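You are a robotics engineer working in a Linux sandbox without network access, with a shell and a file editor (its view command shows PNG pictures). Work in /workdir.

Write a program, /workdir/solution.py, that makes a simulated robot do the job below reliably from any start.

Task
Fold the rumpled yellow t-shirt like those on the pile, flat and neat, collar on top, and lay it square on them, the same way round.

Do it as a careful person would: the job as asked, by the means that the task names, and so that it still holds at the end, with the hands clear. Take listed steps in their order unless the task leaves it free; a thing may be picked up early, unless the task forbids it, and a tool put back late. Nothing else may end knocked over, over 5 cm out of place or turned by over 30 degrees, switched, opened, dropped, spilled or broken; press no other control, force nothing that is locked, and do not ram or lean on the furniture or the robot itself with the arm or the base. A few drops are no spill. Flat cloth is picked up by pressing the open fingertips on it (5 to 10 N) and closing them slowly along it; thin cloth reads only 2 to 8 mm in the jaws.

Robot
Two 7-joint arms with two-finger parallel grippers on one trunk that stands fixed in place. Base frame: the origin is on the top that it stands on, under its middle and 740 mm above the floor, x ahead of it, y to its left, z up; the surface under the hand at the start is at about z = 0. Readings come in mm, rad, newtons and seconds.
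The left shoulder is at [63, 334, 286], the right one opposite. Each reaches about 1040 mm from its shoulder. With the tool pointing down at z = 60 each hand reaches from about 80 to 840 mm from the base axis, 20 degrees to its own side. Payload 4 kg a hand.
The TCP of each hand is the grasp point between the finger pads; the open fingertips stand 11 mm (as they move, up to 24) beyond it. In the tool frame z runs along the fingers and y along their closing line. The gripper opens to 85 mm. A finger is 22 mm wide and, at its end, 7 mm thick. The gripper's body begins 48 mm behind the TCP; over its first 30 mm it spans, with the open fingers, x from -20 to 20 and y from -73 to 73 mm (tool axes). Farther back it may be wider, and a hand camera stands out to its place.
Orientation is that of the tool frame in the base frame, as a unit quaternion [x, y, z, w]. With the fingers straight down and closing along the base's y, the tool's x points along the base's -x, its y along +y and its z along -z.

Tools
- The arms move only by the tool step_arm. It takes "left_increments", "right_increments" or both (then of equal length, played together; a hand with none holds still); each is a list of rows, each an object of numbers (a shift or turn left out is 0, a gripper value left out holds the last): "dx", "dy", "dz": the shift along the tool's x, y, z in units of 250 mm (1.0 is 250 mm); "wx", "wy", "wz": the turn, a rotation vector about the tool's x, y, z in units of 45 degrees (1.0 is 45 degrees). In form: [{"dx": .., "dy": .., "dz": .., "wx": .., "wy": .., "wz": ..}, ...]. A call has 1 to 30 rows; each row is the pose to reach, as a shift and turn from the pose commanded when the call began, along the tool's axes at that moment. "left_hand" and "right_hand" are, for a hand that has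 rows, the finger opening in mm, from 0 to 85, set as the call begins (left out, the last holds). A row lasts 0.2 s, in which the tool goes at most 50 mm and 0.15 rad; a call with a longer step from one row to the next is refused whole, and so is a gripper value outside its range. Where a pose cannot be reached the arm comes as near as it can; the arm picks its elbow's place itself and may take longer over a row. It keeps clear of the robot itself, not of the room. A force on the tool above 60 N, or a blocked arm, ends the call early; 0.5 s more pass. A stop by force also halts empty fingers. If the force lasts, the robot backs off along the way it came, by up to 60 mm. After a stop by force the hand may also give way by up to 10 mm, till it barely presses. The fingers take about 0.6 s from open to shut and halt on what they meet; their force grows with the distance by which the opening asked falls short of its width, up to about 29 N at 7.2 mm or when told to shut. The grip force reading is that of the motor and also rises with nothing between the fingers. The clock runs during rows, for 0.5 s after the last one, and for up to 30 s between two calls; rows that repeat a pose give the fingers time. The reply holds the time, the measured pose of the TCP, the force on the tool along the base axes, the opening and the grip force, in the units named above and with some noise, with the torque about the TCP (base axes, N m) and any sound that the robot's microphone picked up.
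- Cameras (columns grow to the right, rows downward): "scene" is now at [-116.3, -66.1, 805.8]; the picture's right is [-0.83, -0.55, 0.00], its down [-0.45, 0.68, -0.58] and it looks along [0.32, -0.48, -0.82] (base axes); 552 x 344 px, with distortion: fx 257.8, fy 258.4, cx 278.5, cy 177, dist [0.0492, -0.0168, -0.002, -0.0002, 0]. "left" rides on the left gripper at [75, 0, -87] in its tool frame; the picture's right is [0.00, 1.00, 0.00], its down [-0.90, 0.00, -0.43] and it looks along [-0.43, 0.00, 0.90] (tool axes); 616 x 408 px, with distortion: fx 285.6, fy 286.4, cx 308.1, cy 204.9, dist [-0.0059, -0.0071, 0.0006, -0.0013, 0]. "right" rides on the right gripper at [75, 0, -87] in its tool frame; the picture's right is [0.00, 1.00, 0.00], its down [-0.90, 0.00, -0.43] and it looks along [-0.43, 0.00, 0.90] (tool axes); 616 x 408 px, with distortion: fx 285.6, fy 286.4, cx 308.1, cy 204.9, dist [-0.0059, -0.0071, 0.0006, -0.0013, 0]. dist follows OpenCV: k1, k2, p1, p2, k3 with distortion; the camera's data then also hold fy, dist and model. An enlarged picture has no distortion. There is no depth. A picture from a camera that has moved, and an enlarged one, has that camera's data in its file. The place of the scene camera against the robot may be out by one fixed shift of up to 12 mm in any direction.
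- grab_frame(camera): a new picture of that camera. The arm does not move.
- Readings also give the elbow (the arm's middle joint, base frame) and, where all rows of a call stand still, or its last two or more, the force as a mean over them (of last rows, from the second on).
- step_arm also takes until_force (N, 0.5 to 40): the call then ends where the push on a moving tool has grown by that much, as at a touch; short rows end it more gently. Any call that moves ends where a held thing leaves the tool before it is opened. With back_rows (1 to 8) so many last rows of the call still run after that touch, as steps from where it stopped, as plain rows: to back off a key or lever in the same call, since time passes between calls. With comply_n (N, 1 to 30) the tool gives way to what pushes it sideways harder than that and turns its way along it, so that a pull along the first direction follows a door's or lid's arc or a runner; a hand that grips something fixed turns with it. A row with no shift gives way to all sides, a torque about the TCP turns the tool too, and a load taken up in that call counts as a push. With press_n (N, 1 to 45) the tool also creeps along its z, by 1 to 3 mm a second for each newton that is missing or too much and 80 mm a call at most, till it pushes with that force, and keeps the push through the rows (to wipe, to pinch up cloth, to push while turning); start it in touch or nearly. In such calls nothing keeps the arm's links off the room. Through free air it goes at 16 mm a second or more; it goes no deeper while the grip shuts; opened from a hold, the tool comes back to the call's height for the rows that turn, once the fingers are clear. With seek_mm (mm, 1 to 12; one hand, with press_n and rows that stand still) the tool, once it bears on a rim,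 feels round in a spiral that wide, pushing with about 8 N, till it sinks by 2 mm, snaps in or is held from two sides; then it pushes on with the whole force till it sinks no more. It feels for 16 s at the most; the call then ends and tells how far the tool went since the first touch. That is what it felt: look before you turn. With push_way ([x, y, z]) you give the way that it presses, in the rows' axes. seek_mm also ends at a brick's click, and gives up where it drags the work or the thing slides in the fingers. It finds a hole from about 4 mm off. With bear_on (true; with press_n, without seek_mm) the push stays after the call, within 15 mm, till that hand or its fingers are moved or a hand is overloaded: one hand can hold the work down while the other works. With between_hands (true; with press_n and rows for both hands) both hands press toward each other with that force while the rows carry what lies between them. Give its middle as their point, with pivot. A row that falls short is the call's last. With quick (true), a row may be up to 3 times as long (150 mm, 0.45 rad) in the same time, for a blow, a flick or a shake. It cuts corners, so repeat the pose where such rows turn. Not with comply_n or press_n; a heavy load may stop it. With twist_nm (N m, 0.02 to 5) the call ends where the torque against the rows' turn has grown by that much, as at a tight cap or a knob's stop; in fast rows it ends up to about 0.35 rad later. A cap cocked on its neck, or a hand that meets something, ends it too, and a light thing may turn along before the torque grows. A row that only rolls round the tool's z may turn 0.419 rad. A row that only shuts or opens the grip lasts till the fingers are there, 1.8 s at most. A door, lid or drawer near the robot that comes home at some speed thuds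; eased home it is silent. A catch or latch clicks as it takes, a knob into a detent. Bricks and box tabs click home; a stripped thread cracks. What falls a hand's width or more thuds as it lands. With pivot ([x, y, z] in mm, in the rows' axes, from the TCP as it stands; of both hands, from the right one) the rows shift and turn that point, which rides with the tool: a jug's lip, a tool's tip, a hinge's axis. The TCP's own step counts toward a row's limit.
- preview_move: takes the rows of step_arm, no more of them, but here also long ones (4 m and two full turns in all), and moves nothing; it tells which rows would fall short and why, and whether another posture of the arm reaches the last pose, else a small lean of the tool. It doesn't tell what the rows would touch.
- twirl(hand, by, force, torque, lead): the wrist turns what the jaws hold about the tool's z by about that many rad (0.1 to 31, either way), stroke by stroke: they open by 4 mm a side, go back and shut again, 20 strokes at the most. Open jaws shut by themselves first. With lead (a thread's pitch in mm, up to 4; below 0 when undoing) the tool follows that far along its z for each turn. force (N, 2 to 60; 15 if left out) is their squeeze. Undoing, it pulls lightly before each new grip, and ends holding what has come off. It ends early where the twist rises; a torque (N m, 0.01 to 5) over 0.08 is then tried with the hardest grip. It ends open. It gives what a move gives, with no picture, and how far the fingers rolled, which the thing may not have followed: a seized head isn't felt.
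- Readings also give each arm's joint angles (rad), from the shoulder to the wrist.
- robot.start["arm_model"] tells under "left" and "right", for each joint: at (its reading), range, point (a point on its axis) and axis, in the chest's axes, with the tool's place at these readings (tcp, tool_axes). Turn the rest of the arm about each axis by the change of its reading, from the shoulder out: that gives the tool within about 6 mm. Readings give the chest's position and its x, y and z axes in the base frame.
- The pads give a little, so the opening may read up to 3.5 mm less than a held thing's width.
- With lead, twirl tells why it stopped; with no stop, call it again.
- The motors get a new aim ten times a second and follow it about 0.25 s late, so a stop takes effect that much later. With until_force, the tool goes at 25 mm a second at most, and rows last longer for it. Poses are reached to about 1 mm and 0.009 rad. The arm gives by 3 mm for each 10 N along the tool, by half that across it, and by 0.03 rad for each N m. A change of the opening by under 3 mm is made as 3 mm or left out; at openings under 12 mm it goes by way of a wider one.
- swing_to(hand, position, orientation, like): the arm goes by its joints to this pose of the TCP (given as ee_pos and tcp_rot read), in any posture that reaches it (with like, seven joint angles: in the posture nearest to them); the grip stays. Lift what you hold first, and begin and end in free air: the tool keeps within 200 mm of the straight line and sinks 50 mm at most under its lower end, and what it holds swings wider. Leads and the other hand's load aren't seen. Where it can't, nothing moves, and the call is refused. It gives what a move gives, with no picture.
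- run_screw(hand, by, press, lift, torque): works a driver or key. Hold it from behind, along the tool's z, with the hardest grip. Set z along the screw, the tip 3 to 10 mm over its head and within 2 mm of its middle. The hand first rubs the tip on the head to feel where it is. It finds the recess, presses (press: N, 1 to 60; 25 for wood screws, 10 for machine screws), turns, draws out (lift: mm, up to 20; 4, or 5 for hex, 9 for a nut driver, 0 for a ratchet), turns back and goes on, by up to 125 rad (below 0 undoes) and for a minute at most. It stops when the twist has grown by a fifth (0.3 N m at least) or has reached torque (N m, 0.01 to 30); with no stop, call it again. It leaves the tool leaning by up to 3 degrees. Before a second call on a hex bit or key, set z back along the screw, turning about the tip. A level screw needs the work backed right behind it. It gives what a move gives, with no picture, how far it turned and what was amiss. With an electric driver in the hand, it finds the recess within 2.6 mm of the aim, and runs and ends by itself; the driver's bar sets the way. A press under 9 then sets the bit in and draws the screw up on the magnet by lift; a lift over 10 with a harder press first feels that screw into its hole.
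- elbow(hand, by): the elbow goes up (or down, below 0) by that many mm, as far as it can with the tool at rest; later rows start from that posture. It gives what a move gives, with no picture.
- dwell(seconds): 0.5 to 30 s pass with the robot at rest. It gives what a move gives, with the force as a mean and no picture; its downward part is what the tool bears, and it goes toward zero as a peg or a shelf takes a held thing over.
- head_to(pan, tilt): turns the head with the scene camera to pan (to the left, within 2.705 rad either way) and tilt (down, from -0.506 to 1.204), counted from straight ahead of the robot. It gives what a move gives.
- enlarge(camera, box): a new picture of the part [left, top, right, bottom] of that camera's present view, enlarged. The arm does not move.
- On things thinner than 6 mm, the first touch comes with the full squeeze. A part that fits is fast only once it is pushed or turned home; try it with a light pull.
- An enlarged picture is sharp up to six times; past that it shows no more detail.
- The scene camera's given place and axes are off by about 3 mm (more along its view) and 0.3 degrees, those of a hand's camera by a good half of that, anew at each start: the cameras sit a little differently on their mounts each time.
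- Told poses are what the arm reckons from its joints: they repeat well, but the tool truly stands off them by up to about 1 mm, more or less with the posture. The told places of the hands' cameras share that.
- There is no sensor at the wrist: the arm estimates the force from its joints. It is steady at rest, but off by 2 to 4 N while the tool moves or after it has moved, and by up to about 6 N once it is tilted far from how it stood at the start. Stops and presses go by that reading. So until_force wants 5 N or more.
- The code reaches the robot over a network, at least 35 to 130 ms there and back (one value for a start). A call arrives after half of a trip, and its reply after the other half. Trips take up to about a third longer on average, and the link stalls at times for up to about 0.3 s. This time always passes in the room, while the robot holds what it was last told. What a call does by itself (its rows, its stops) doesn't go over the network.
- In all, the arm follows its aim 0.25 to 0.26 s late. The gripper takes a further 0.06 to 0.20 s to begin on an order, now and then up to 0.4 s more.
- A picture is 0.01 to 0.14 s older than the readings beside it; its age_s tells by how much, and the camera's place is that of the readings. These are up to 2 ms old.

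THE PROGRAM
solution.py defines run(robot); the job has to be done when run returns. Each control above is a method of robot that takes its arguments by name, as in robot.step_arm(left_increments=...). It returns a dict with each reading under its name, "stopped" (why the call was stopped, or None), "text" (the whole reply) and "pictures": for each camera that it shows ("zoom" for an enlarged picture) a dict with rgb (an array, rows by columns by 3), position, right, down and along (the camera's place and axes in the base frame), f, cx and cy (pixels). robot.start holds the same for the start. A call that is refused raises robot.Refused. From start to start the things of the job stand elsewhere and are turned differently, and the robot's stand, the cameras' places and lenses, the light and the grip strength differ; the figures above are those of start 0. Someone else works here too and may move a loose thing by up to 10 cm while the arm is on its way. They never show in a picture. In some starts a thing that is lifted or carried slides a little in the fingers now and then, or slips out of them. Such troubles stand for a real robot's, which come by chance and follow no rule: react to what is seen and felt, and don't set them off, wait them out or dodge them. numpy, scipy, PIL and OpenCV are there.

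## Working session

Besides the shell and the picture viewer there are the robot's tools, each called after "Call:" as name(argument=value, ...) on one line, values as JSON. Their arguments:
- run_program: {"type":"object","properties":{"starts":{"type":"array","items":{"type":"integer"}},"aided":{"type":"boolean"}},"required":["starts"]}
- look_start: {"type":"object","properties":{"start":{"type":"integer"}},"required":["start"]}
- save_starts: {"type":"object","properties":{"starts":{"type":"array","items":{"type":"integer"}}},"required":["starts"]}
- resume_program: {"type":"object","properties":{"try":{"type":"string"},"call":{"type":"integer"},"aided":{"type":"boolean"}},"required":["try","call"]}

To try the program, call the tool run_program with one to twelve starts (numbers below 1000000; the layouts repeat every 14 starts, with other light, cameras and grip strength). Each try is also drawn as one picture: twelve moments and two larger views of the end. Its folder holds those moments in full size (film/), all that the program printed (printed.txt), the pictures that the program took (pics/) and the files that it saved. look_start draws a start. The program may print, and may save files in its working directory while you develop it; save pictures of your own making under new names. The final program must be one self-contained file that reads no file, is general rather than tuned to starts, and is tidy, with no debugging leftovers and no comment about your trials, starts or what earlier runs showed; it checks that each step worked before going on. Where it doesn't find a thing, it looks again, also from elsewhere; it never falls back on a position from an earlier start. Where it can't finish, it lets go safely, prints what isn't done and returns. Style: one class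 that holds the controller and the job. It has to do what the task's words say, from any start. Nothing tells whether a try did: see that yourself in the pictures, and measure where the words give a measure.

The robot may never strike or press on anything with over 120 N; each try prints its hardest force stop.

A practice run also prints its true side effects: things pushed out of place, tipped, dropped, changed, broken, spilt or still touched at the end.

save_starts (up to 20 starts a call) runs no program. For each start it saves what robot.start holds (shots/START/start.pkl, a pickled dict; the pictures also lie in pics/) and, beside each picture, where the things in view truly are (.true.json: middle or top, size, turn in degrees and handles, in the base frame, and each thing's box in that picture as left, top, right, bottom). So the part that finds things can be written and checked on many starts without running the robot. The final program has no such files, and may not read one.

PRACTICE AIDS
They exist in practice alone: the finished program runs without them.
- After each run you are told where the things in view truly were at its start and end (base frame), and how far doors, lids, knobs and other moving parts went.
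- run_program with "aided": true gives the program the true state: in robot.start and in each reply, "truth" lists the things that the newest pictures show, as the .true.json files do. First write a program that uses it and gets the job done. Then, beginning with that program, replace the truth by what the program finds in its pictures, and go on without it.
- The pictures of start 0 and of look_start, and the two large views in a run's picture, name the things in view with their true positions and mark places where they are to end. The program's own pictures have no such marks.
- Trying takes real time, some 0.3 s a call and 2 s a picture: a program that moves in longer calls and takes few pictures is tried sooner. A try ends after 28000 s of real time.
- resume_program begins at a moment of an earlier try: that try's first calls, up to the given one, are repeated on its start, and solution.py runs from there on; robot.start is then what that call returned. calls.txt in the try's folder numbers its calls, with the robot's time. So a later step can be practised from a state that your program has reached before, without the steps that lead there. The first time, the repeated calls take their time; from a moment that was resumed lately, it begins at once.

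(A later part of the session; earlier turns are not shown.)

```bash
cd /workdir; sed -n 1,480p dev/core.py
```

```text
"""Folds a rumpled t-shirt and lays it on the pile of folded ones.

Lengths are in mm and angles in rad, in the base frame. A pose of a hand is
(x, y, z, yaw, lean x, lean y): the fingers point down and lean toward the lean
vector. A track is a list of (x, y, z, line), where line is the direction of the
jaws' closing line. On the shirt, v runs from the hem to the collar and u to the
left of that.
"""
import itertools
from contextlib import suppress
from types import SimpleNamespace

import cv2
import numpy as np
from scipy.optimize import minimize
from scipy.spatial.transform import Rotation

HANDS = ("left", "right")
SIDE = {"left": 1, "right": -1}
OTHER = {"left": "right", "right": "left"}
UPPER_ARM, FOREARM, TOOL = 420.8, 314.3, 309.5
DOWN = Rotation.from_quat([0, 1, 0, 0])
# Spheres that enclose the wrist, gripper and camera: tool x, tool z, radius.
TOOL_SPHERES = np.array([[0, -310, 46], [0, -245, 42], [0, -180, 46], [48, -190, 42],
                         [0, -115, 45], [72, -95, 28], [0, -60, 48], [0, -5, 33]], float)
RADII = np.array([48, 48, 48, 48, 48, 42, 42, *TOOL_SPHERES[:, 2]])
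# Upright cylinders to keep out of, round the post of the head: place, top, radius, weight.
HEAD_POST = [((0, 0), 450, 55, 2), ((0, 0), 450, 42, 14), ((-45, 0), 900, 50, 10)]
LEANS = np.array([(a, b) for a in np.arange(-6, 7) * 0.15 for b in np.arange(-6, 7) * 0.15
                  if np.hypot(a, b) < 0.91])
ANY_WAY = [(np.pi / 2 + a, np.pi * back + a) for a in np.linspace(-1.2, 1.2, 9) for back in (0, 1)]
FINGERTIP = 20        # how far the pinched cloth is beyond the TCP
PUSH_Z = 18           # height of the TCP with the open fingers against the lowest shirt of the pile
TOUCH_Z = 28          # height of the TCP with the fingertips just over the table
PARKED = 0.6          # how far outward an idle arm is turned
PERCH_Z = 540         # height at which the arms pass over whatever stands on the table
LOW, TALL = 60, 440   # least and greatest height assumed for whatever stands on the table
FEASIBLE = 150        # highest cost of a plan that is carried out
LIFTS = 36            # most lifts spent on spreading the shirt out, over all attempts
ATTEMPTS = 4
# What a lift was: by which parts the shirt was taken, whether it then went onto the working place.
TIP, PAIR, SHOULDERS, HEM, HEM_TO_WORK, MISHAP = "tip", "pair", "shoulders", "hem", "hem to work", "mishap"

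CELL, ORIGIN, GRID = 2.0, np.array([-250.0, -1000.0]), (700, 1000)

HALF_BODY, LENGTH, THICKNESS = 158, 430, 22
HALF_SHIRT = [(HALF_BODY, 0), (HALF_BODY, 250), (195, 237), (240, 325), (150, 385), (55, 430), (0, 420)]


def unit(angle):
    return np.stack([np.cos(angle), np.sin(angle)], -1)


def bearing(vector):
    return np.arctan2(vector[..., 1], vector[..., 0])


def wrap(angle, period=2 * np.pi):
    return (angle + period / 2) % period - period / 2


def norm(vector):
    vector = np.asarray(vector)
    return np.sqrt(np.einsum("...i,...i", vector, vector))


def excess(value):
    """Cost of overstepping a limit by so many mm."""
    return (np.maximum(value, 0) / 10) ** 2


def rotation(pose):
    return Rotation.from_rotvec([pose[5], -pose[4], 0]) * Rotation.from_rotvec([0, 0, pose[3]]) * DOWN


def to_table(frame, points):
    """Points (u, v) of a frame (x, y, direction of v) in the base frame."""
    points = np.asarray(points, float)
    return frame[:2] + points[..., :1] * unit(frame[2] + np.pi / 2) + points[..., 1:] * unit(frame[2])


def to_frame(frame, points):
    return (np.asarray(points) - frame[:2]) @ np.array([unit(frame[2] + np.pi / 2), unit(frame[2])]).T


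def sample(grid, points):
    """Values of a map of the table at these points."""
    cells = ((np.asarray(points)[..., :2] - ORIGIN) / CELL).astype(np.float32)
    flat = cells.reshape(1, -1, 2) if cells.ndim < 3 else cells
    return cv2.remap(grid, flat, None, cv2.INTER_LINEAR, borderMode=cv2.BORDER_REPLICATE).reshape(cells.shape[:-1])


def disc(radius):
    size = 2 * int(round(radius / CELL)) + 1
    return cv2.getStructuringElement(cv2.MORPH_ELLIPSE, (size, size))


def depth_map(mask):
    """Distance to the edge of a mask: positive inside, negative outside."""
    mask = mask.astype(np.uint8)
    return CELL * (cv2.distanceTransform(mask, cv2.DIST_L2, 5) - cv2.distanceTransform(1 - mask, cv2.DIST_L2, 5))


class Trouble(Exception):
    """A step did not go as planned."""


class ShirtFolder:
    def __init__(self, robot):
        self.robot = robot
        self.reply = robot.dwell(seconds=0.5)
        model, chest = robot.start["arm_model"], np.array(self.reply["chest position"])
        self.shoulder = {h: chest + [*model[h]["point"][0][:2], model[h]["point"][1][2]] for h in HANDS}
        self.cells = ORIGIN + CELL * np.stack(np.meshgrid(*map(np.arange, GRID)), -1)
        self.lanes = None         # distance to the nearest thing on the table, other than the shirts
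        self.room = np.full(GRID[::-1], 1000, np.float32)     # the same, counting the pile
        self.floor_cost = None    # how unfit each place is for the shirt
        self.pile = None
        self.way_back = []        # frames through which the pile has been slid
        self.laden = False        # whether the shirt may be on the pile
        self.failures = 0
        self.lifts = 0
        self.shirt_at = None
        self.work = None
        self.work_middle = None
        self.released = None
        self.random = np.random.default_rng(0)
        self.pose = {}
        self.read_poses(HANDS)

    # ------------------------------------------------------------------ planning

    def azimuth(self, hand, point):
        return bearing(np.asarray(point)[..., :2] - self.shoulder[hand][:2])

    def nearer_hand(self, point):
        return min(HANDS, key=lambda h: norm(point - self.shoulder[h][:2]))

    def posture(self, hand, poses, tall=TALL):
        """Enclosing spheres, cost and joint angles of the elbow-up arm, for each of the poses."""
        point, yaw, leans = poses[:, :3], poses[:, 3], poses[:, 4:]
        tilt = Rotation.from_rotvec(np.c_[leans[:, 1], -leans[:, 0], np.zeros(len(leans))])
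        tool_z, tool_x = tilt.apply([0, 0, -1]), tilt.apply(np.c_[-unit(yaw), np.zeros(len(leans))])
        shoulder, wrist = self.shoulder[hand], point - TOOL * tool_z
        reach, radius, azimuth = norm(wrist - shoulder), norm((wrist - shoulder)[:, :2]), self.azimuth(hand, wrist)
        rise = np.arctan2(wrist[:, 2] - shoulder[2], radius) + np.arccos(np.clip(
            (reach ** 2 + UPPER_ARM ** 2 - FOREARM ** 2) / (2 * UPPER_ARM * reach), -1, 1))
        upper = np.c_[unit(azimuth) * np.cos(rise)[:, None], np.sin(rise)]
        elbow = shoulder + UPPER_ARM * upper
        fore = (wrist - elbow) / norm(wrist - elbow)[:, None]
        hinge, level_hinge = np.cross(fore, tool_z), np.c_[unit(azimuth + np.pi / 2), np.zeros(len(leans))]
        bend = np.arccos(np.clip((fore * tool_z).sum(1), -1, 1))
        twist = np.arctan2((np.cross(level_hinge, hinge) * fore).sum(1), (level_hinge * hinge).sum(1))
        roll = np.arctan2((tool_x * hinge).sum(1), (tool_x * np.cross(tool_z, hinge)).sum(1))
        plain_roll = yaw - azimuth - np.pi
        roll = plain_roll + wrap(roll - plain_roll)

        spheres = np.stack([shoulder + upper * UPPER_ARM * k for k in (0, 0.25, 0.5, 0.75, 1)]
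                           + [elbow + (wrist - elbow) * k for k in (0.33, 0.67)]
                           + [point + x * tool_x + z * tool_z for x, z, _ in TOOL_SPHERES], 1)
        height = spheres[..., 2]
        room = np.maximum(sample(self.room, spheres), 0)
        cost = 0.2 * excess(25 + RADII - np.hypot(room, np.maximum(height - tall, 0)))[:, 2:].sum(1)
        # What overhangs the table is nearer to the fingers than the map shows.
        leeway = np.hypot(room[:, -1], np.maximum(height[:, -1] - min(tall, LOW), 0))
        cost += 18 * excess(41 - leeway) + 4 * excess(68 - leeway)
        cost += excess(RADII + 8 - height)[:, :-1].sum(1)
        for place, top, width, weight in [*HEAD_POST, *((self.shoulder[h][:2], 290, 68, 40) for h in HANDS)]:
            gap = np.hypot(norm(spheres[:, 5:, :2] - place), np.maximum(height[:, 5:] - top, 0)) - RADII[5:] - width
            cost += weight * excess(-gap).sum(1)
        cost += 3 * (excess(262 - reach) + 60 * excess(251 - reach) + excess(reach - 715) + 12 * excess(reach - 726)
                     + excess(90 - radius) + excess(300 * (bend - 1.88)) + excess(300 * (abs(roll) - 2.7)))
        cost += 3 * sum(excess(gap - norm(point[:, :2] - self.shoulder[h][:2])) for h, gap in ((hand, 150), (OTHER[hand], 170)))
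        cost += excess(200 * (0.25 - bend)) + excess(50 * (abs(twist) - 1.2)) + 3 * norm(leans) ** 2
        sign = -SIDE[hand]
        joints = np.c_[sign * azimuth, np.pi / 2 - rise, np.zeros(len(leans)),
                       np.arccos(np.clip((upper * fore).sum(1), -1, 1)), -sign * twist, bend, sign * roll]
        return spheres.astype(np.float32), cost, joints

    def choices(self, hand, track, holding, tall, neat):
        """For each usable way round of the jaws: the best leans at every point of the track."""
        if holding:
            turns = [track[0, 3] + np.pi / 2 + np.pi * round((self.pose[hand][3] - track[0, 3] - np.pi / 2) / np.pi)]
        else:
            ideal = self.azimuth(hand, track[len(track) // 2]) + np.pi - (track[len(track) // 2, 3] - track[0, 3])
            first = ideal + wrap(track[0, 3] + np.pi / 2 - ideal, np.pi)
            turns = [first, first - np.copysign(np.pi, first - ideal)]
        leans = []
        for line, *fixed in track[:, 3:]:
            along, across = (np.arange(-10, 11)[:, None] * 0.07 if np.isnan(lean) else np.array([[lean]]) for lean in fixed)
            leans.append(LEANS if np.isnan(fixed).all() else along * unit(line) + across * unit(line + np.pi / 2))
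        if holding:
            leans[0] = self.pose[hand][None, 4:]
        counts = [len(options) for options in leans]
        found = []
        for turn in turns:
            poses = np.c_[np.repeat(track[:, :4] + [0, 0, 0, turn - track[0, 3]], counts, 0), np.concatenate(leans)]
            poses[:, :2] -= FINGERTIP * poses[:, 4:]
            # Near the end of the wrist's range the jaws lag behind, and the cloth takes the twist.
            spheres, cost, joints = self.posture(hand, poses, tall)
            lag = -SIDE[hand] * (joints[:, 6] - np.clip(joints[:, 6], -2.65, 2.65))
            lag[0] *= not holding
            if lag.any():
                poses[:, 3] -= lag
                spheres[lag != 0], cost[lag != 0], _ = self.posture(hand, poses[lag != 0], tall)
                cost += (200 if neat else 14) * lag ** 2
            steps = []
            for part in np.split(np.arange(len(poses)), np.cumsum(counts)[:-1]):
                best = part[np.argsort(cost[part])[:36]]
                steps.append(SimpleNamespace(poses=poses[best], spheres=spheres[best], cost=cost[best]))
            found.append((sum(step.cost[0] for step in steps), steps))
        least = min(total for total, _ in found)
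        return [steps for total, steps in found if total < least + 30]

    @staticmethod
    def crowding(first, second):
        """Cost of the two arms' nearness, for every pair of their postures."""
        a, b = first.transpose(1, 0, 2), second.transpose(1, 0, 2)
        bound_a, bound_b = (RADII + norm(arm - arm[:, :1]).max(1) for arm in (a, b))
        i, j = np.nonzero(norm(a[:, None, 0] - b[:, 0]) < bound_a[:, None] + bound_b + 70)
        squared = norm(a)[i, :, None] ** 2 + norm(b)[j, None] ** 2 - 2 * a[i] @ b[j].transpose(0, 2, 1)
        gap = (np.sqrt(abs(squared)) - np.float32(RADII[i] + RADII[j])[:, None, None]).min(0, initial=70)
        return 0.15 * excess(70 - gap) + 4 * excess(30 - gap)

    def plan(self, tracks, holding=False, tall=TALL, neat=False):
        """Picks yaws and leans along the tracks, so that the arms reach and keep clear.

        A point of a track may go on with a fixed lean along the closing line and one across it.
        Things on the table are taken to be this tall. A neat plan does not twist the cloth.
        The plan holds its cost, the hands' poses, the cost up to each, and where among these the points are.
        """
        hands = list(tracks)
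        keys = np.array([[(*point, np.nan, np.nan)[:6] for point in tracks[h]] for h in hands], float)
        parts = np.ceil(np.maximum(norm(np.diff(keys[..., :3], axis=1)) / 110,
                                   abs(np.diff(keys[..., 3], axis=1)) / 0.6).max(0) + 1e-6).astype(int)
        marks = np.r_[0, np.cumsum(parts)]
        fine = [np.c_[tuple(np.interp(np.arange(marks[-1] + 1), marks, c) for c in key.T)] for key in keys]
        options = [self.choices(h, track, holding, tall, neat) for h, track in zip(hands, fine)]
        idle = OTHER[hands[0]]
        parked = self.posture(idle, self.perch_pose(idle, SIDE[idle] * PARKED)[None])[0]
        best = None
        for arms in itertools.product(*options):
            total, totals, history = 0, [], []
            for i, steps in enumerate(zip(*arms)):
                if i:
                    sources = []
                    for axis, (arm, step) in enumerate(zip(arms, steps)):
                        change = 12 * norm(step.poses[:, None, 4:] - arm[i - 1].poses[:, 4:]) ** 2
                        moved = np.moveaxis(total, axis, -1)[..., None, :] + change
                        sources.append(np.moveaxis(moved.argmin(-1), -1, axis))
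                        total = np.moveaxis(moved.min(-1), -1, axis)
                    history.append(sources)
                if len(steps) == 1:
                    total = total + steps[0].cost + self.crowding(steps[0].spheres, parked)[:, 0]
                else:
                    total = total + steps[0].cost[:, None] + steps[1].cost + self.crowding(steps[0].spheres, steps[1].spheres)
                totals.append(total)
            if best is None or total.min() < best[0][-1].min():
                best = totals, history, arms
        totals, history, arms = best
        picks = [list(np.unravel_index(totals[-1].argmin(), totals[-1].shape))]
        for sources in reversed(history):
            pick = list(picks[0])
            for axis in reversed(range(len(hands))):
                pick[axis] = sources[axis][tuple(pick)]
            picks.insert(0, pick)
        poses = {h: np.array([step.poses[pick[k]] for step, pick in zip(arms[k], picks)]) for k, h in enumerate(hands)}
        running = [float(total[tuple(pick)]) for total, pick in zip(totals, picks)]
        return SimpleNamespace(cost=running[-1], poses=poses, running=running, marks=marks)

    def way_up(self, hand, start):
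        """Track from a point near the table to the arm's perch, high up beside its shoulder."""
        x, y, z, line = start[:4]
        radius = norm(np.array([x, y]) - self.shoulder[hand][:2])
        outward = unit(self.azimuth(hand, start))
        high = self.shoulder[hand][:2] + max(radius, 230) * outward
        return [(x, y, z + 80, line), (*high, max(z + 80, np.clip(1250 - 1.3 * radius, 150, 490)), line),
                (*(self.shoulder[hand][:2] + 190 * outward), PERCH_Z, line)]

    def plan_visit(self, tracks, tilt=0.0, leave=True, **options):
        """Plans tracks that begin with a pinch, with the way there from the perches and back."""
        whole = {}
        for h, (first, *rest) in tracks.items():
            over, *higher = self.way_up(h, first)
            leans = (-tilt, *first[5:])
            whole[h] = [*higher[::-1], (*over, *leans), (*first[:4], *leans), *rest,
                        *(self.way_up(h, [first, *rest][-1]) if leave else [])]
        return self.plan(whole, **options)

    # -------------------------------------------------------------------- moving

    def command(self, tool, **arguments):
        try:
            self.reply = getattr(self.robot, tool)(**arguments)
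        except self.robot.Refused as refusal:
            raise Trouble(f"the robot refused {tool}") from refusal

    def read_poses(self, hands):
        for h in hands:
            turn, place = Rotation.from_quat(self.reply[h + "_tcp_rot"]), np.array(self.reply[h + "_ee_pos"])
            along = turn.apply([0, 0, 1])
            lean = along[:2] / np.sinc(np.arccos(np.clip(-along[2], -1, 1)) / np.pi)
            yaw = (Rotation.from_rotvec([lean[1], -lean[0], 0]).inv() * turn * DOWN.inv()).as_rotvec()[2]
            near = self.pose[h][3] if h in self.pose else (
                self.azimuth(h, place) + np.pi - SIDE[h] * self.reply[h + "_joint angles"][6])
            self.pose[h] = np.array([*place, near + wrap(yaw - near), *lean])

    def here(self, hand):
        pose = self.pose[hand]
        return np.array([*(pose[:2] + FINGERTIP * pose[4:]), pose[2], pose[3] - np.pi / 2])

    def step(self, rows, opening=None, **options):
        """One call of step_arm through these poses; tells whether the hands got to the last."""
        for h, poses in rows.items():
            back = rotation(self.pose[h]).inv()
            options[h + "_increments"] = [
                dict(zip(("dx", "dy", "dz", "wx", "wy", "wz"),
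                         map(float, (*back.apply(pose[:3] - self.pose[h][:3]) / 250,
                                     *(back * rotation(pose)).as_rotvec() / (np.pi / 4))))) for pose in poses]
            if opening is not None:
                options[h + "_hand"] = float(opening)
        self.command("step_arm", **options)
        self.pose.update({h: np.array(poses[-1]) for h, poses in rows.items()})
        stopped, text = self.reply["stopped"], self.reply["text"]
        limit = 40 if "quick" in options and "out of reach" not in text else 8
        if "blocked" in text or not (stopped or "press_n" in options or self.on_course(rows, limit)):
            self.command("dwell", seconds=0.5)
        arrived = not stopped and self.on_course(rows, limit)
        if not arrived or "press_n" in options:
            self.read_poses(rows)
        return arrived

    def on_course(self, hands, limit):
        """Whether the hands are within so many mm, and hundredths of a rad, of their poses."""
        return all(norm(self.reply[h + "_ee_pos"] - self.pose[h][:3]) < limit
                   and (Rotation.from_quat(self.reply[h + "_tcp_rot"]).inv() * rotation(self.pose[h])).magnitude() < limit / 100
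                   for h in hands)

    def follow(self, poses, stride=46, opening=None):
        """Moves the hands together through these poses, stride mm a row."""
        hands = list(poses)
        ahead = np.array([poses[h] for h in hands], float)
        options = {"quick": True} if stride > 50 else {}
        setbacks = 0
        while True:
            path = np.concatenate([np.array([self.pose[h] for h in hands])[:, None], ahead], 1)
            legs = np.diff(path, axis=1)
            turn = abs(legs[..., 3]) + norm(legs[..., 4:])
            clock = np.r_[0, np.cumsum(np.maximum(norm(legs[..., :3]) / stride,
                                                  turn / (0.38 if options else 0.14)).max(0) + 1e-6)]
            times = np.linspace(0, clock[-1], int(clock[-1]) + 2)[1:31]
            rows = {h: np.c_[tuple(np.interp(times, clock, c) for c in path[k].T)] for k, h in enumerate(hands)}
            if self.step(rows, opening, **options):
                reached = times[-1]
            else:
                setbacks += 1
                if "left the tool" in self.reply["text"] and min(self.reply[h + "_width"] for h in hands) < 18:
                    raise Trouble("the shirt slipped out of the fingers")
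                if (setbacks > 3 or "leant on" in self.reply["text"]
                        or max(norm(np.array(self.reply[h + "_ft_force"])) for h in hands) > 25):
                    raise Trouble("an arm was held up")
                reached = times[np.argmin(sum(norm(rows[h][:, :3] - self.pose[h][:3]) for h in hands))] - 0.5
                # A pose on the way that is missed twice is left out.
                if setbacks > 1:
                    reached = max(reached, clock[1] * (len(clock) > 2))
            ahead = ahead[:, clock[1:] > reached + 1e-9]
            if not ahead.shape[1]:
                return

    def carry_out(self, plan, first, last, stride=46, opening=None):
        """Follows a plan from one point of its tracks to another."""
        span = slice(plan.marks[first] + 1, plan.marks[last] + 1)
        self.follow({h: poses[span] for h, poses in plan.poses.items()}, stride, opening)

    def stay(self, hands, rows=1, opening=None, **options):
        self.step({h: [self.pose[h]] * rows for h in hands}, opening, **options)

    def swing(self, hand, pose):
        self.command("swing_to", hand=hand, position=pose[:3].tolist(), orientation=rotation(pose).as_quat().tolist(),
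                     like=self.posture(hand, pose[None])[2][0].tolist())
        self.pose[hand] = pose.copy()
        if self.reply["stopped"] or norm(self.reply[hand + "_ee_pos"] - pose[:3]) > 25:
            del self.pose[hand]
            self.read_poses([hand])
            raise Trouble(f"the {hand} arm was held up")

    def perch_pose(self, hand, azimuth):
        return np.array([*(self.shoulder[hand][:2] + 190 * unit(azimuth)), PERCH_Z, azimuth + np.pi, *(0.35 * unit(azimuth))])

    def park(self, hand):
        pose = self.perch_pose(hand, SIDE[hand] * PARKED)
        if abs(pose - self.pose[hand]).max() > 1:
            self.swing(hand, pose)

    def withdraw(self):
        """Takes both hands up to their perches from wherever they are."""
        tracks = {}
        for h in HANDS:
            track = self.way_up(h, self.here(h))
            tracks[h] = [self.here(h), *([track[-1]] * 3 if self.pose[h][2] > 480 else track)]
        self.carry_out(self.plan(tracks, holding=True), 0, -1)

    def holds(self, hand):
        return 0.6 < self.reply[hand + "_width"] < 18

    def approach(self, plan, opening, wary):
        """Goes down to the first point of a visit; if wary, feeling for anything in the way."""
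        hands = list(plan.poses)
        if len(hands) == 1:
            self.park(OTHER[hands[0]])
        for h in hands:
            self.swing(h, plan.poses[h][0])
        self.carry_out(plan, 0, 1, 110, opening)
        self.carry_out(plan, 1, 2)
        if not wary:
            self.carry_out(plan, 2, 3, 35)
            return
        low = {h: plan.poses[h][plan.marks[3]] for h in hands}
        self.follow({h: [0.7 * self.pose[h] + 0.3 * low[h]] for h in hands}, 20)
        self.step({h: np.linspace(self.pose[h], low[h], 9)[1:] for h in hands}, until_force=9)
        if max(self.pose[h][2] - low[h][2] for h in hands) > 11:
            spot = min(low.values(), key=lambda pose: sample(self.room, pose))[:2]
            self.lanes = np.minimum(self.lanes, np.float32(norm(self.cells - spot)))
            self.map_pile()
            raise Trouble("something is in the way of the fingers")

    def pinch(self, plan, opening):
        """Gathers the cloth at the first point of a visit."""
        hands = list(plan.poses)
        self.approach(plan, opening, min(sample(self.room, poses[plan.marks[3]]) for poses in plan.poses.values()) < 70)
        for _ in range(4):
            self.stay(hands, 3, press_n=7)
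            if min(self.reply[h + "_ft_force"][2] for h in hands) > 3.5:
                break
        for _ in range(5):
            before = {h: self.reply[h + "_width"] for h in hands}
            self.stay(hands, 2, opening=0, press_n=7)
            if all(self.reply[h + "_gripper_force"] > 14 or self.reply[h + "_width"] < 9
                   or before[h] - self.reply[h + "_width"] < 0.5 for h in hands):
                break
        if min(self.reply[h + "_gripper_force"] for h in hands) < 14:
            self.step({h: [self.pose[h] + [0, 0, 5, 0, 0, 0]] * 3 for h in hands})
        if not all(self.holds(h) for h in hands):
            raise Trouble("a pinch did not catch the cloth")

    def release(self, plan, opening=26):
        """Lets go at the end of a plan's tracks and returns to the perches."""
        self.released = np.array([self.pose[h][:2] for h in plan.poses])
        self.stay(plan.poses, 2, opening)
        self.carry_out(plan, -4, -3, 35)
        self.carry_out(plan, -3, -1, 110)

    def let_go(self):
        """Puts down whatever is held, opens both hands and withdraws them."""
        self.read_poses(HANDS)
        hands = [h for h in HANDS if self.holds(h) and self.pose[h][2] > 130]
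        if hands:
            low = {h: [self.here(h), [*self.here(h)[:2], 125, self.here(h)[3]]] for h in hands}
            plan = self.plan(low, holding=True)
            if plan.cost < FEASIBLE:
                with suppress(Trouble):
                    self.carry_out(plan, 0, 1)
        self.stay(HANDS, 2, np.clip(max(self.reply[h + "_width"] for h in HANDS), 40, 85))
        try:
            self.withdraw()
        except Trouble:
            for h in sorted(HANDS, key=lambda h: -self.pose[h][2]):
                self.park(h)

    # -------------------------------------------------------------------- seeing

    def picture(self, camera):
        return self.robot.grab_frame(camera=camera)["pictures"][camera]

    def overhead(self, picture, height):
        """The picture as a map of the level plane at this height, and the cells that it covers."""
        rays = (np.dstack([self.cells, np.full(GRID[::-1], height)]) - picture["position"]) @ np.array(
            [picture["right"], picture["down"], picture["along"]]).T
        x, y = (rays[..., k] / np.maximum(rays[..., 2], 1) for k in (0, 1))
        k1, k2, p1, p2, k3 = picture.get("dist", [0] * 5)
```

```bash
cd /workdir; sed -n 480,860p dev/core.py
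```

```text
        k1, k2, p1, p2, k3 = picture.get("dist", [0] * 5)
        r2 = np.minimum(x * x + y * y, 2.5)
        gain = 1 + r2 * (k1 + r2 * (k2 + r2 * k3))
        column = picture["f"] * (x * gain + 2 * p1 * x * y + p2 * (r2 + 2 * x * x)) + picture["cx"]
        row = picture.get("fy", picture["f"]) * (y * gain + p1 * (r2 + 2 * y * y) + 2 * p2 * x * y) + picture["cy"]
        rgb = np.asarray(picture["rgb"], np.float32)
        seen = (rays[..., 2] > 1) & (column > 0) & (column < rgb.shape[1] - 1) & (row > 0) & (row < rgb.shape[0] - 1)
        view = cv2.remap(rgb, column.astype(np.float32), row.astype(np.float32), cv2.INTER_LINEAR)
        return view * seen[..., None], seen

    def yellow_things(self, picture, height, without=None):
        """The large patches of yellow cloth in a picture, largest first."""
        view, seen = self.overhead(picture, height)
        red, green, blue = cv2.split(np.log(cv2.GaussianBlur(view, (0, 0), 0.7) + 12))
        yellowness = (green - blue - 0.5 * (red - green) + 0.25 * (green - 5)) * (red > green + 0.04)
        if without is not None:
            yellowness[without] = 0
        level = cv2.erode(cv2.GaussianBlur(yellowness, (0, 0), 3), disc(20)).max()
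        if level < 0.58:
            return []
        yellow = (yellowness > max(0.5, level - 0.28)) & (cv2.erode(seen.astype(np.uint8), disc(4)) > 0)
        yellow = cv2.morphologyEx(yellow.astype(np.uint8), cv2.MORPH_OPEN, disc(3))
        if not yellow.any():
            return []
        hue = 2 * green - red - blue
        ink = hue < np.median(hue[yellow > 0]) - 0.45
        rim = cv2.dilate(yellow, disc(8))
        inside, outside = (cv2.GaussianBlur(view * part[..., None], (0, 0), 6)
                           / (cv2.GaussianBlur(part, (0, 0), 6)[..., None] + 1e-6)
                           for part in (np.float32(yellow), np.float32(1 - rim)))
        contrast = inside - outside
        rim &= (((view - (inside + outside) / 2) * contrast).sum(-1) > 0) & (norm(contrast) > 60) & (yellowness > level - 0.6)
        cloth = cv2.morphologyEx(cv2.morphologyEx(yellow | rim, cv2.MORPH_OPEN, disc(3)), cv2.MORPH_CLOSE, disc(10))
        things = []
        for contour in cv2.findContours(cloth, cv2.RETR_EXTERNAL, cv2.CHAIN_APPROX_NONE)[0]:
            if cv2.contourArea(contour) * CELL ** 2 > 12000:
                mask = cv2.drawContours(np.zeros_like(cloth), [contour], 0, 1, -1)
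                outline = ORIGIN + CELL * contour[:, 0]
                printed = self.cells[(cv2.erode(mask, disc(10)) > 0) & ink]
                box = cv2.minAreaRect(outline.astype(np.float32))
                things.append(SimpleNamespace(
                    mask=mask, outline=outline, area=mask.sum() * CELL ** 2, box=box, view=view,
                    middle=np.array(cv2.minEnclosingCircle(outline.astype(np.float32))[0]),
                    squareness=mask.sum() * CELL ** 2 / np.prod(box[1]), ink=len(printed) * CELL ** 2,
                    emblem=printed.mean(0) if len(printed) > 40 else None))
        return sorted(things, key=lambda thing: -thing.area)

    def look_at(self, point, height, back):
        """A picture of a point from the nearer hand's camera, with the hand this high and this far back."""
        hand = self.nearer_hand(point)
        azimuth, distance = self.azimuth(hand, point), norm(point - self.shoulder[hand][:2])
        radius = max(distance - back, 240)
        aim = 0.25 + np.arctan2(distance - radius - 30, height + 110)
        poses = np.array([[*(self.shoulder[hand][:2] + radius * unit(azimuth)), height, azimuth + np.pi, *(lean * unit(azimuth))]
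                          for lean in np.linspace(aim, aim + 0.35, 8)])
        pose, perch = poses[np.argmin(self.posture(hand, poses)[1])], self.perch_pose(hand, azimuth)
        self.park(OTHER[hand])
        self.swing(hand, perch)
        self.follow({hand: [pose]}, 110, 85)
        self.stay([hand])
        picture = self.picture(hand)
        self.follow({hand: [perch]}, 110)
        return picture

    def sweep(self):
        """Pictures of the table from the head, with both arms turned out of the way."""
        for h in HANDS:
            self.park(h)
        for pan, tilt in ((0, 1.05), (0.7, 1.0), (-0.7, 1.0), (0, 0.7), (1.4, 1.0), (-1.4, 1.0)):
            self.command("head_to", pan=pan, tilt=tilt)
            yield self.picture("scene")

    def map_table(self, picture, shirt):
        """Maps the bare table: the smooth stretch of the picture on which the shirt lies."""
        view, seen = self.overhead(picture, 0)
        coarse, fine = (np.log(cv2.medianBlur(view.astype(np.uint8), size) + np.float32(45)) for size in (11, 5))
        coarse = cv2.GaussianBlur(coarse, (0, 0), 1.5)
        slope = np.hypot(cv2.Sobel(coarse, -1, 1, 0), cv2.Sobel(coarse, -1, 0, 1)).max(-1) / (8 * CELL)
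        bare = ((slope < 0.012) & ((fine - coarse).max(-1) < 0.14) & seen).astype(np.uint8)
        for thing in self.yellow_things(picture, 0, self.pile_cells(60)):
            bare |= cv2.dilate(thing.mask, disc(34))
        bases = np.min([norm(self.cells - self.shoulder[h][:2]) for h in HANDS], 0)
        bare[(bases < 170) | ((abs(self.cells[..., 1]) < 80) & (self.cells[..., 0] < 150))] = 1
        count, labels, stats, _ = cv2.connectedComponentsWithStats(1 - bare)
        bare[np.isin(labels, np.flatnonzero(stats[:, cv2.CC_STAT_AREA] * CELL ** 2 < 250))] = 1
        labels = cv2.connectedComponents(cv2.morphologyEx(bare, cv2.MORPH_OPEN, disc(45)))[1]
        bare = labels == np.bincount(labels[(shirt.mask > 0) & (labels > 0)], minlength=2).argmax()
        self.lanes = depth_map(bare | self.pile_cells(35))
        self.map_pile()

    def map_pile(self):
        self.room = np.minimum(self.lanes, depth_map(~self.pile_cells(20)))
        bases = np.array([norm(self.cells - self.shoulder[h][:2]) for h in HANDS])
        self.floor_cost = np.float32(
            excess(25 - self.room) + 0.4 * excess(190 - bases.min(0)) + 0.1 * excess(bases.max(0) - 760)
            + 3 * excess(80 - norm(self.cells)) + excess(40 - self.cells[..., 0]))

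    def pile_cells(self, margin):
        local = to_frame(self.pile.frame, self.cells)
        return (abs(local) < self.pile.size / 2 + margin).all(-1)

    @staticmethod
    def packet_frame(thing, toward):
        """Middle, collar direction and size of a folded shirt whose collar points about that way."""
        middle, size, angle = thing.box
        quarter = int(round(wrap(toward - np.radians(angle)) / (np.pi / 2)))
        return (np.array([*middle, wrap(np.radians(angle) + quarter * np.pi / 2)]),
                np.array(size if quarter % 2 else size[::-1]) + CELL / 2)

    def survey(self):
        pictures, piles, heaps = [], [], []
        for picture in self.sweep():
            pictures.append(picture)
            for thing in self.yellow_things(picture, 30):
                if norm(thing.middle) < 1150:
                    (piles if thing.squareness > 0.84 and thing.ink > 600 else heaps).append((picture, thing))
            if piles:
                pile = max(piles, key=lambda found: found[1].area)[1]
                heaps = [found for found in heaps if norm(found[1].middle - pile.middle) > 120]
                if heaps:
                    break
        else:
            raise Trouble("the shirt or the pile was not found")
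        self.measure_pile(pile.middle)
        shirt = max(heaps, key=lambda found: found[1].area)[1]
        self.shirt_at = shirt.middle
        self.map_table(pictures[0], shirt)

    def view_pile(self, near, top, without=None, back=130):
        for height in (400, 480):
            picture = self.look_at(near, max(height, back), back)
            for thing in self.yellow_things(picture, top, without):
                if thing.emblem is not None and thing.squareness > 0.75 and norm(thing.middle - near) < 250:
                    return picture, thing
        raise Trouble("the pile is not where it should be")

    def measure_pile(self, near):
        """Measures the pile from above; two views of its print give its height."""
        top = 30
        (picture, pile), (other, aslant) = self.view_pile(near, top), self.view_pile(near, top, back=480)
        eyes = np.array([picture["position"], other["position"]])
        parallax = np.subtract(*((eyes[:, :2] - [pile.emblem, aslant.emblem]) / (eyes[:, 2:] - top)))
        top = float(np.clip(top + (aslant.emblem - pile.emblem) @ parallax / (parallax @ parallax), 15, 150))
        pile = min(self.yellow_things(picture, top), key=lambda thing: norm(thing.middle - pile.middle))
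        frame, size = self.packet_frame(pile, bearing(np.array(pile.box[0]) - pile.emblem))
        self.pile = SimpleNamespace(frame=frame, size=size + 4, top=top, ink=pile.ink, emblem=to_frame(frame, pile.emblem))

    def locate_pile(self, without=None):
        pile = self.view_pile(self.pile.frame[:2], self.pile.top + THICKNESS * self.laden, without)[1]
        frame, size = self.packet_frame(pile, self.pile.frame[2])
        if abs(size - self.pile.size).max() > 40:
            raise Trouble("the pile is not square")
        self.pile.frame = frame
        self.map_pile()
        return size

    def find_shirt(self, height=5, view_from=PERCH_Z):
        """Looks where the shirt should be, and else for it with the head."""
        for attempt in range(4):
            things = self.yellow_things(self.look_at(self.shirt_at, view_from, view_from / 3), height, self.pile_cells(22))
            if things:
                offset, self.shirt_at = norm(things[0].middle - self.shirt_at), things[0].middle
                if offset < 70 or attempt > 1:
                    things[0].depth = depth_map(things[0].mask)
                    return things[0]
            else:
                for picture in self.sweep():
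                    things = self.yellow_things(picture, 25, self.pile_cells(45))
                    if things:
                        self.shirt_at = things[0].middle
                        break
        raise Trouble("the shirt was not found")

    @staticmethod
    def tips(shirt):
        """The corners that stand out of the shirt's outline: place, direction and fill, sharpest first."""
        weights = disc(36).astype(np.float32)
        fill = sample(cv2.filter2D(shirt.mask.astype(np.float32), -1, weights / weights.sum()), shirt.outline)
        hull = cv2.convexHull(shirt.outline.astype(np.float32))
        found = []
        for i in np.argsort(fill):
            point = shirt.outline[i]
            if (fill[i] < 0.43 and all(norm(point - tip.point) > 50 for tip in found)
                    and cv2.pointPolygonTest(hull, tuple(map(float, point)), True) < 15):
                ring = unit(np.arange(36) * np.pi / 18)
                inward = (ring * sample(shirt.mask, point + 28 * ring)[:, None]).sum(0)
                found.append(SimpleNamespace(point=point, line=bearing(-inward), fill=fill[i]))
        return found

    @staticmethod
    def pattern(left=1000, right=1000):
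        """Outline of the flat shirt, cut off where its sides are folded in."""
        half = np.array(HALF_SHIRT, float)
        corners = np.r_[half, half[-2::-1] * [-1, 1], half[:1]]
        run = np.r_[0, np.cumsum(norm(np.diff(corners, axis=0)))]
        points = np.c_[tuple(np.interp(np.arange(0, run[-1], 12), run, c) for c in corners.T)]
        points[:, 0] = np.clip(points[:, 0], -right, left)
        return points

    def fit(self, shirt, pattern, guess=None):
        """The frame in which the pattern best matches the shirt, and how far its points lie off."""
        def misfit(place):
            return np.log1p((sample(shirt.depth, to_table(place / [1, 1, 200], pattern)) / 8) ** 2).mean()

        centre, along = self.cells[shirt.mask > 0].mean(0), 218
        starts = [np.array([*(centre - along * unit(a)), 200 * a]) for a in np.arange(36) * np.pi / 18]
        starts = sorted(starts, key=misfit)[:5] if guess is None else [guess * [1, 1, 200]]
        best = min((minimize(misfit, start, method="Nelder-Mead",
                             options={"initial_simplex": start + 15 * np.r_[np.zeros((1, 3)), np.eye(3)],
                                      "xatol": 0.3, "fatol": 1e-3}) for start in starts), key=lambda r: r.fun)
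        frame = best.x / [1, 1, 200]
        frame[2] = wrap(frame[2])
        return frame, sample(shirt.depth, to_table(frame, pattern))

    # ------------------------------------------------------------------ spreading

    @staticmethod
    def pair_tracks(starts, stations):
        """Tracks of two hands that go from their starts through stations (x, y, z, angle, span).

        x, y is the middle between the hands and angle the direction from the right to the left one.
        """
        gap = np.subtract(starts["left"], starts["right"])[:2]
        first = np.pi / 2 + wrap(bearing(gap) - np.pi / 2)
        last = np.array([*np.add(starts["left"], starts["right"])[:3] / 2, first, norm(gap)])
        tracks = {h: [starts[h]] for h in HANDS}
        for station in np.array(stations, float):
            for share in np.linspace(0, 1, int(abs(station[3] - last[3]) / 0.5) + 2)[1:]:
                x, y, z, angle, span = last + share * (station - last)
                for h in HANDS:
                    tracks[h].append((*([x, y] + SIDE[h] * span / 2 * unit(angle)), z, starts[h][3] + angle - first))
            last = station
        return tracks

    @staticmethod
    def slope(end, heading, length):
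        """Points down which a hanging shirt is lowered, so that it comes to lie behind the end."""
        points = [(length + 40, length + 55), (length + 10, length - 10), (length - 50, length - 40), (20, 50), (0, 32)]
        return [(*(end - back * unit(heading)), z) for back, z in points]

    def strain(self, hand, points):
        """Rough cost of bringing a hand to these points."""
        own, other = (norm(points - self.shoulder[h][:2]) for h in (hand, OTHER[hand]))
        return (0.5 * excess(240 - own) + 0.1 * excess(own - 680) + 0.3 * excess(290 - other)
                + excess(170 - norm(points)) + 10 * excess(125 - np.minimum(own, other)))

    def lay_places(self, width, length, ways):
        """The best few places (cost, end, heading) for laying a cloth of this size on the bare table.

        For each heading, ways tells where the hands are from the middle of the end.
        """
        ends = self.cells[::12, ::12][self.floor_cost[::12, ::12] < 5]
        patch = np.array(list(itertools.product(np.linspace(-width / 2, width / 2, 13), np.linspace(-length, 30, 13))))
        places = []
        for heading, hands in ways.items():
            points = ends[:, None] + to_table(np.array([0, 0, heading]), patch)
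            floor = np.minimum(sample(self.floor_cost, points), 200)
            intrusion = excess(22 - sample(self.room, points).min(1)) + excess(65 - norm(points).min(1))
            costs = 4 * floor.mean(1) + 3 * intrusion + 2 * (norm(points.mean(1) - self.work_middle) / 100) ** 2
            costs += sum(2 * excess(65 - sample(self.room, ends + offset)) for offset in hands.values())
            ranks = costs + sum(weight * self.strain(h, ends + offset - back * length * unit(heading))
                                for h, offset in hands.items() for back, weight in ((0, 1), (0.35, 0.3), (0.7, 0.3)))
            for _ in range(3):
                best = np.argmin(ranks)
                places.append((ranks[best], costs[best], ends[best], heading))
                ranks = ranks + 1e4 * (norm(ends - ends[best]) < 50)
        return [place[1:] for place in sorted(places, key=lambda place: place[0])[:16]]

    def plan_lay(self, tracks):
        return self.plan({h: [*track, *self.way_up(h, track[-1])] for h, track in tracks.items()}, holding=True)

    def choose_tip(self, shirt, tips):
        """A grip on a sharp corner of the shirt that is in easy reach."""
        grips = [(self.tip_grip(tip), tip.fill) for tip in tips]
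        inner = self.cells[shirt.depth > min(12, shirt.depth.max() - 1)]
        grips += [((*point, TOUCH_Z, bearing(point - shirt.middle)), 1) for point in self.random.choice(inner, 3)]
        return min(grips, key=lambda grip: self.choose_hand(grip[0])[0] + 60 * grip[1] + 12 * self.random.random())[0]

    def choose_hand(self, grip):
        return min((self.plan_visit({h: [grip]}, leave=False).cost, h) for h in HANDS)

    def draw_out(self, grip):
        """Lifts the shirt with one hand and lays it down stretched out behind that hand."""
        hand, best = self.choose_hand(grip)[1], None
        for cost, end, heading in self.lay_places(200, 500, {a: {hand: 0} for a in np.arange(16) * np.pi / 8}):
            line = grip[3] + wrap(self.azimuth(hand, end) - self.azimuth(hand, grip))
            plan = self.plan_visit({hand: [grip, (*grip[:2], grip[2] + 200, grip[3]),
                                           *((*point, line) for point in self.slope(end, heading, 490))]})
            if best is None or plan.cost + cost < best[0]:
                best = plan.cost + cost, plan, end - 230 * unit(heading)
        _, plan, middle = best
        if plan.cost > 4 * FEASIBLE:
            raise Trouble("the shirt is out of reach")
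        self.pinch(plan, 40)
        self.carry_out(plan, 3, -4)
        self.shirt_at = middle
        self.release(plan, 40)

    @staticmethod
    def tip_grip(tip):
        return (*(tip.point - 19 * unit(tip.line)), TOUCH_Z, tip.line)

    def work_stations(self, span):
        """Stations through which the hem is led to lay the shirt on the working place."""
        points = self.slope(to_table(self.work, (0, 14)), self.work[2] + np.pi, LENGTH)
        return [(*point, self.work[2] + np.pi / 2, span) for point in points]

    def plan_lift(self, left, right, slack=4, to_work=False):
        """Plans to pinch the shirt at two places and to hang it from them over the middle of the table.

        With to_work, the plan allows for laying it on the working place afterwards.
        """
        gap = np.subtract(left, right)[:2]
        angle, span = np.pi / 2 + wrap(bearing(gap) - np.pi / 2), norm(gap) - slack
        if abs(angle - np.pi / 2) > 2.15:
            return SimpleNamespace(cost=np.inf)
        stations = [(*np.add(left, right)[:2] / 2, 70, angle, span), (*self.work_middle, 490, np.pi / 2, span)]
        starts = {"left": left, "right": right}
        plan = self.plan_visit(self.pair_tracks(starts, stations + self.work_stations(span) * to_work), leave=False)
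        plan.marks = plan.marks[:3 + len(self.pair_tracks(starts, stations)["left"])]
        return plan

    def lift(self, plan, opening, stretch):
        """Hangs the shirt from both hands and returns their distance.

        With stretch, and if both grips are firm, the shirt is drawn out to that many mm short of taut.
        """
        self.pinch(plan, opening)
        self.carry_out(plan, 3, -1)
        if stretch and min(self.reply[h + "_gripper_force"] for h in HANDS) > 3.6:
            gap = (self.pose["left"] - self.pose["right"])[:2]
            way = {h: SIDE[h] * np.r_[gap / norm(gap), 0, 0, 0, 0] for h in HANDS}
            room = np.clip((540 - norm(gap)) / 2, 5, 145)
            self.step({h: [self.pose[h] + way[h] * d for d in np.linspace(0, room, int(room / 5) + 2)[1:]] for h in HANDS},
                      until_force=5.5)
            self.step({h: [self.pose[h] - stretch * way[h]] for h in HANDS})
        if not all(self.holds(h) for h in HANDS):
            raise Trouble("the shirt slipped out of the fingers")
        return norm((self.pose["left"] - self.pose["right"])[:2])

    def lay_options(self, span, length, ways):
        """Plans to lay the hanging shirt on a free place in one of the ways (hands' angle, heading)."""
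        starts, angles = {h: self.here(h) for h in HANDS}, {heading: angle for angle, heading in ways}
        hands = {heading: {h: SIDE[h] * span / 2 * unit(angle) for h in HANDS} for angle, heading in ways}
        for cost, end, heading in self.lay_places(max(span + 30, 420), length, hands):
            plan = self.plan_lay(self.pair_tracks(
                starts, [(*p, angles[heading], span) for p in self.slope(end, heading, length)]))
            yield cost + plan.cost, plan, end, heading

    def lay_down(self, span, length):
        _, plan, end, heading = min(self.lay_options(span, length, ANY_WAY), key=lambda option: option[0])
        self.finish_lay(plan, end - 0.45 * length * unit(heading))

    def lay_for_hem(self, span, by_hem, ways):
        """Lays the shirt so that its hem can be lifted next: face down in one of the ways, or else face up."""
        length, least, best = LENGTH if by_hem else 390, np.inf, None
        for face_up in (False, True):
            for cost, plan, end, heading in self.lay_options(span, length, [(a, b + np.pi * face_up) for a, b in ways]):
                if cost < least and plan.cost < 2 * FEASIBLE:
                    frame = np.array([*end, heading + np.pi] if by_hem else [*(end - 350 * unit(heading)), heading])
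                    grips = self.hem_grips(*to_table(frame, [(HALF_BODY, 0), (-HALF_BODY, 0)]))
                    cost += min(self.plan_lift(*grips[::-1 if face_up else 1], to_work=True).cost, 2.5 * FEASIBLE)
                    if cost < least:
                        least, best = cost, (plan, end - 0.45 * length * unit(heading))
            if least < FEASIBLE:
                break
        if best:
            self.finish_lay(*best)
        else:
            self.lay_down(span, length)

    def finish_lay(self, plan, middle):
        if plan.cost > 2 * FEASIBLE:
            raise Trouble("there is no room to lay the shirt down")
        self.carry_out(plan, 0, -4)
        self.shirt_at = middle
        self.release(plan, 40)

    def find_hem(self, shirt, tips):
        """The two tips that look most like the hem's corners, left one first, and how well they do."""
        inner = np.array(list(itertools.product(np.linspace(-0.44, 0.44, 9), np.linspace(20, 200, 7))))
```

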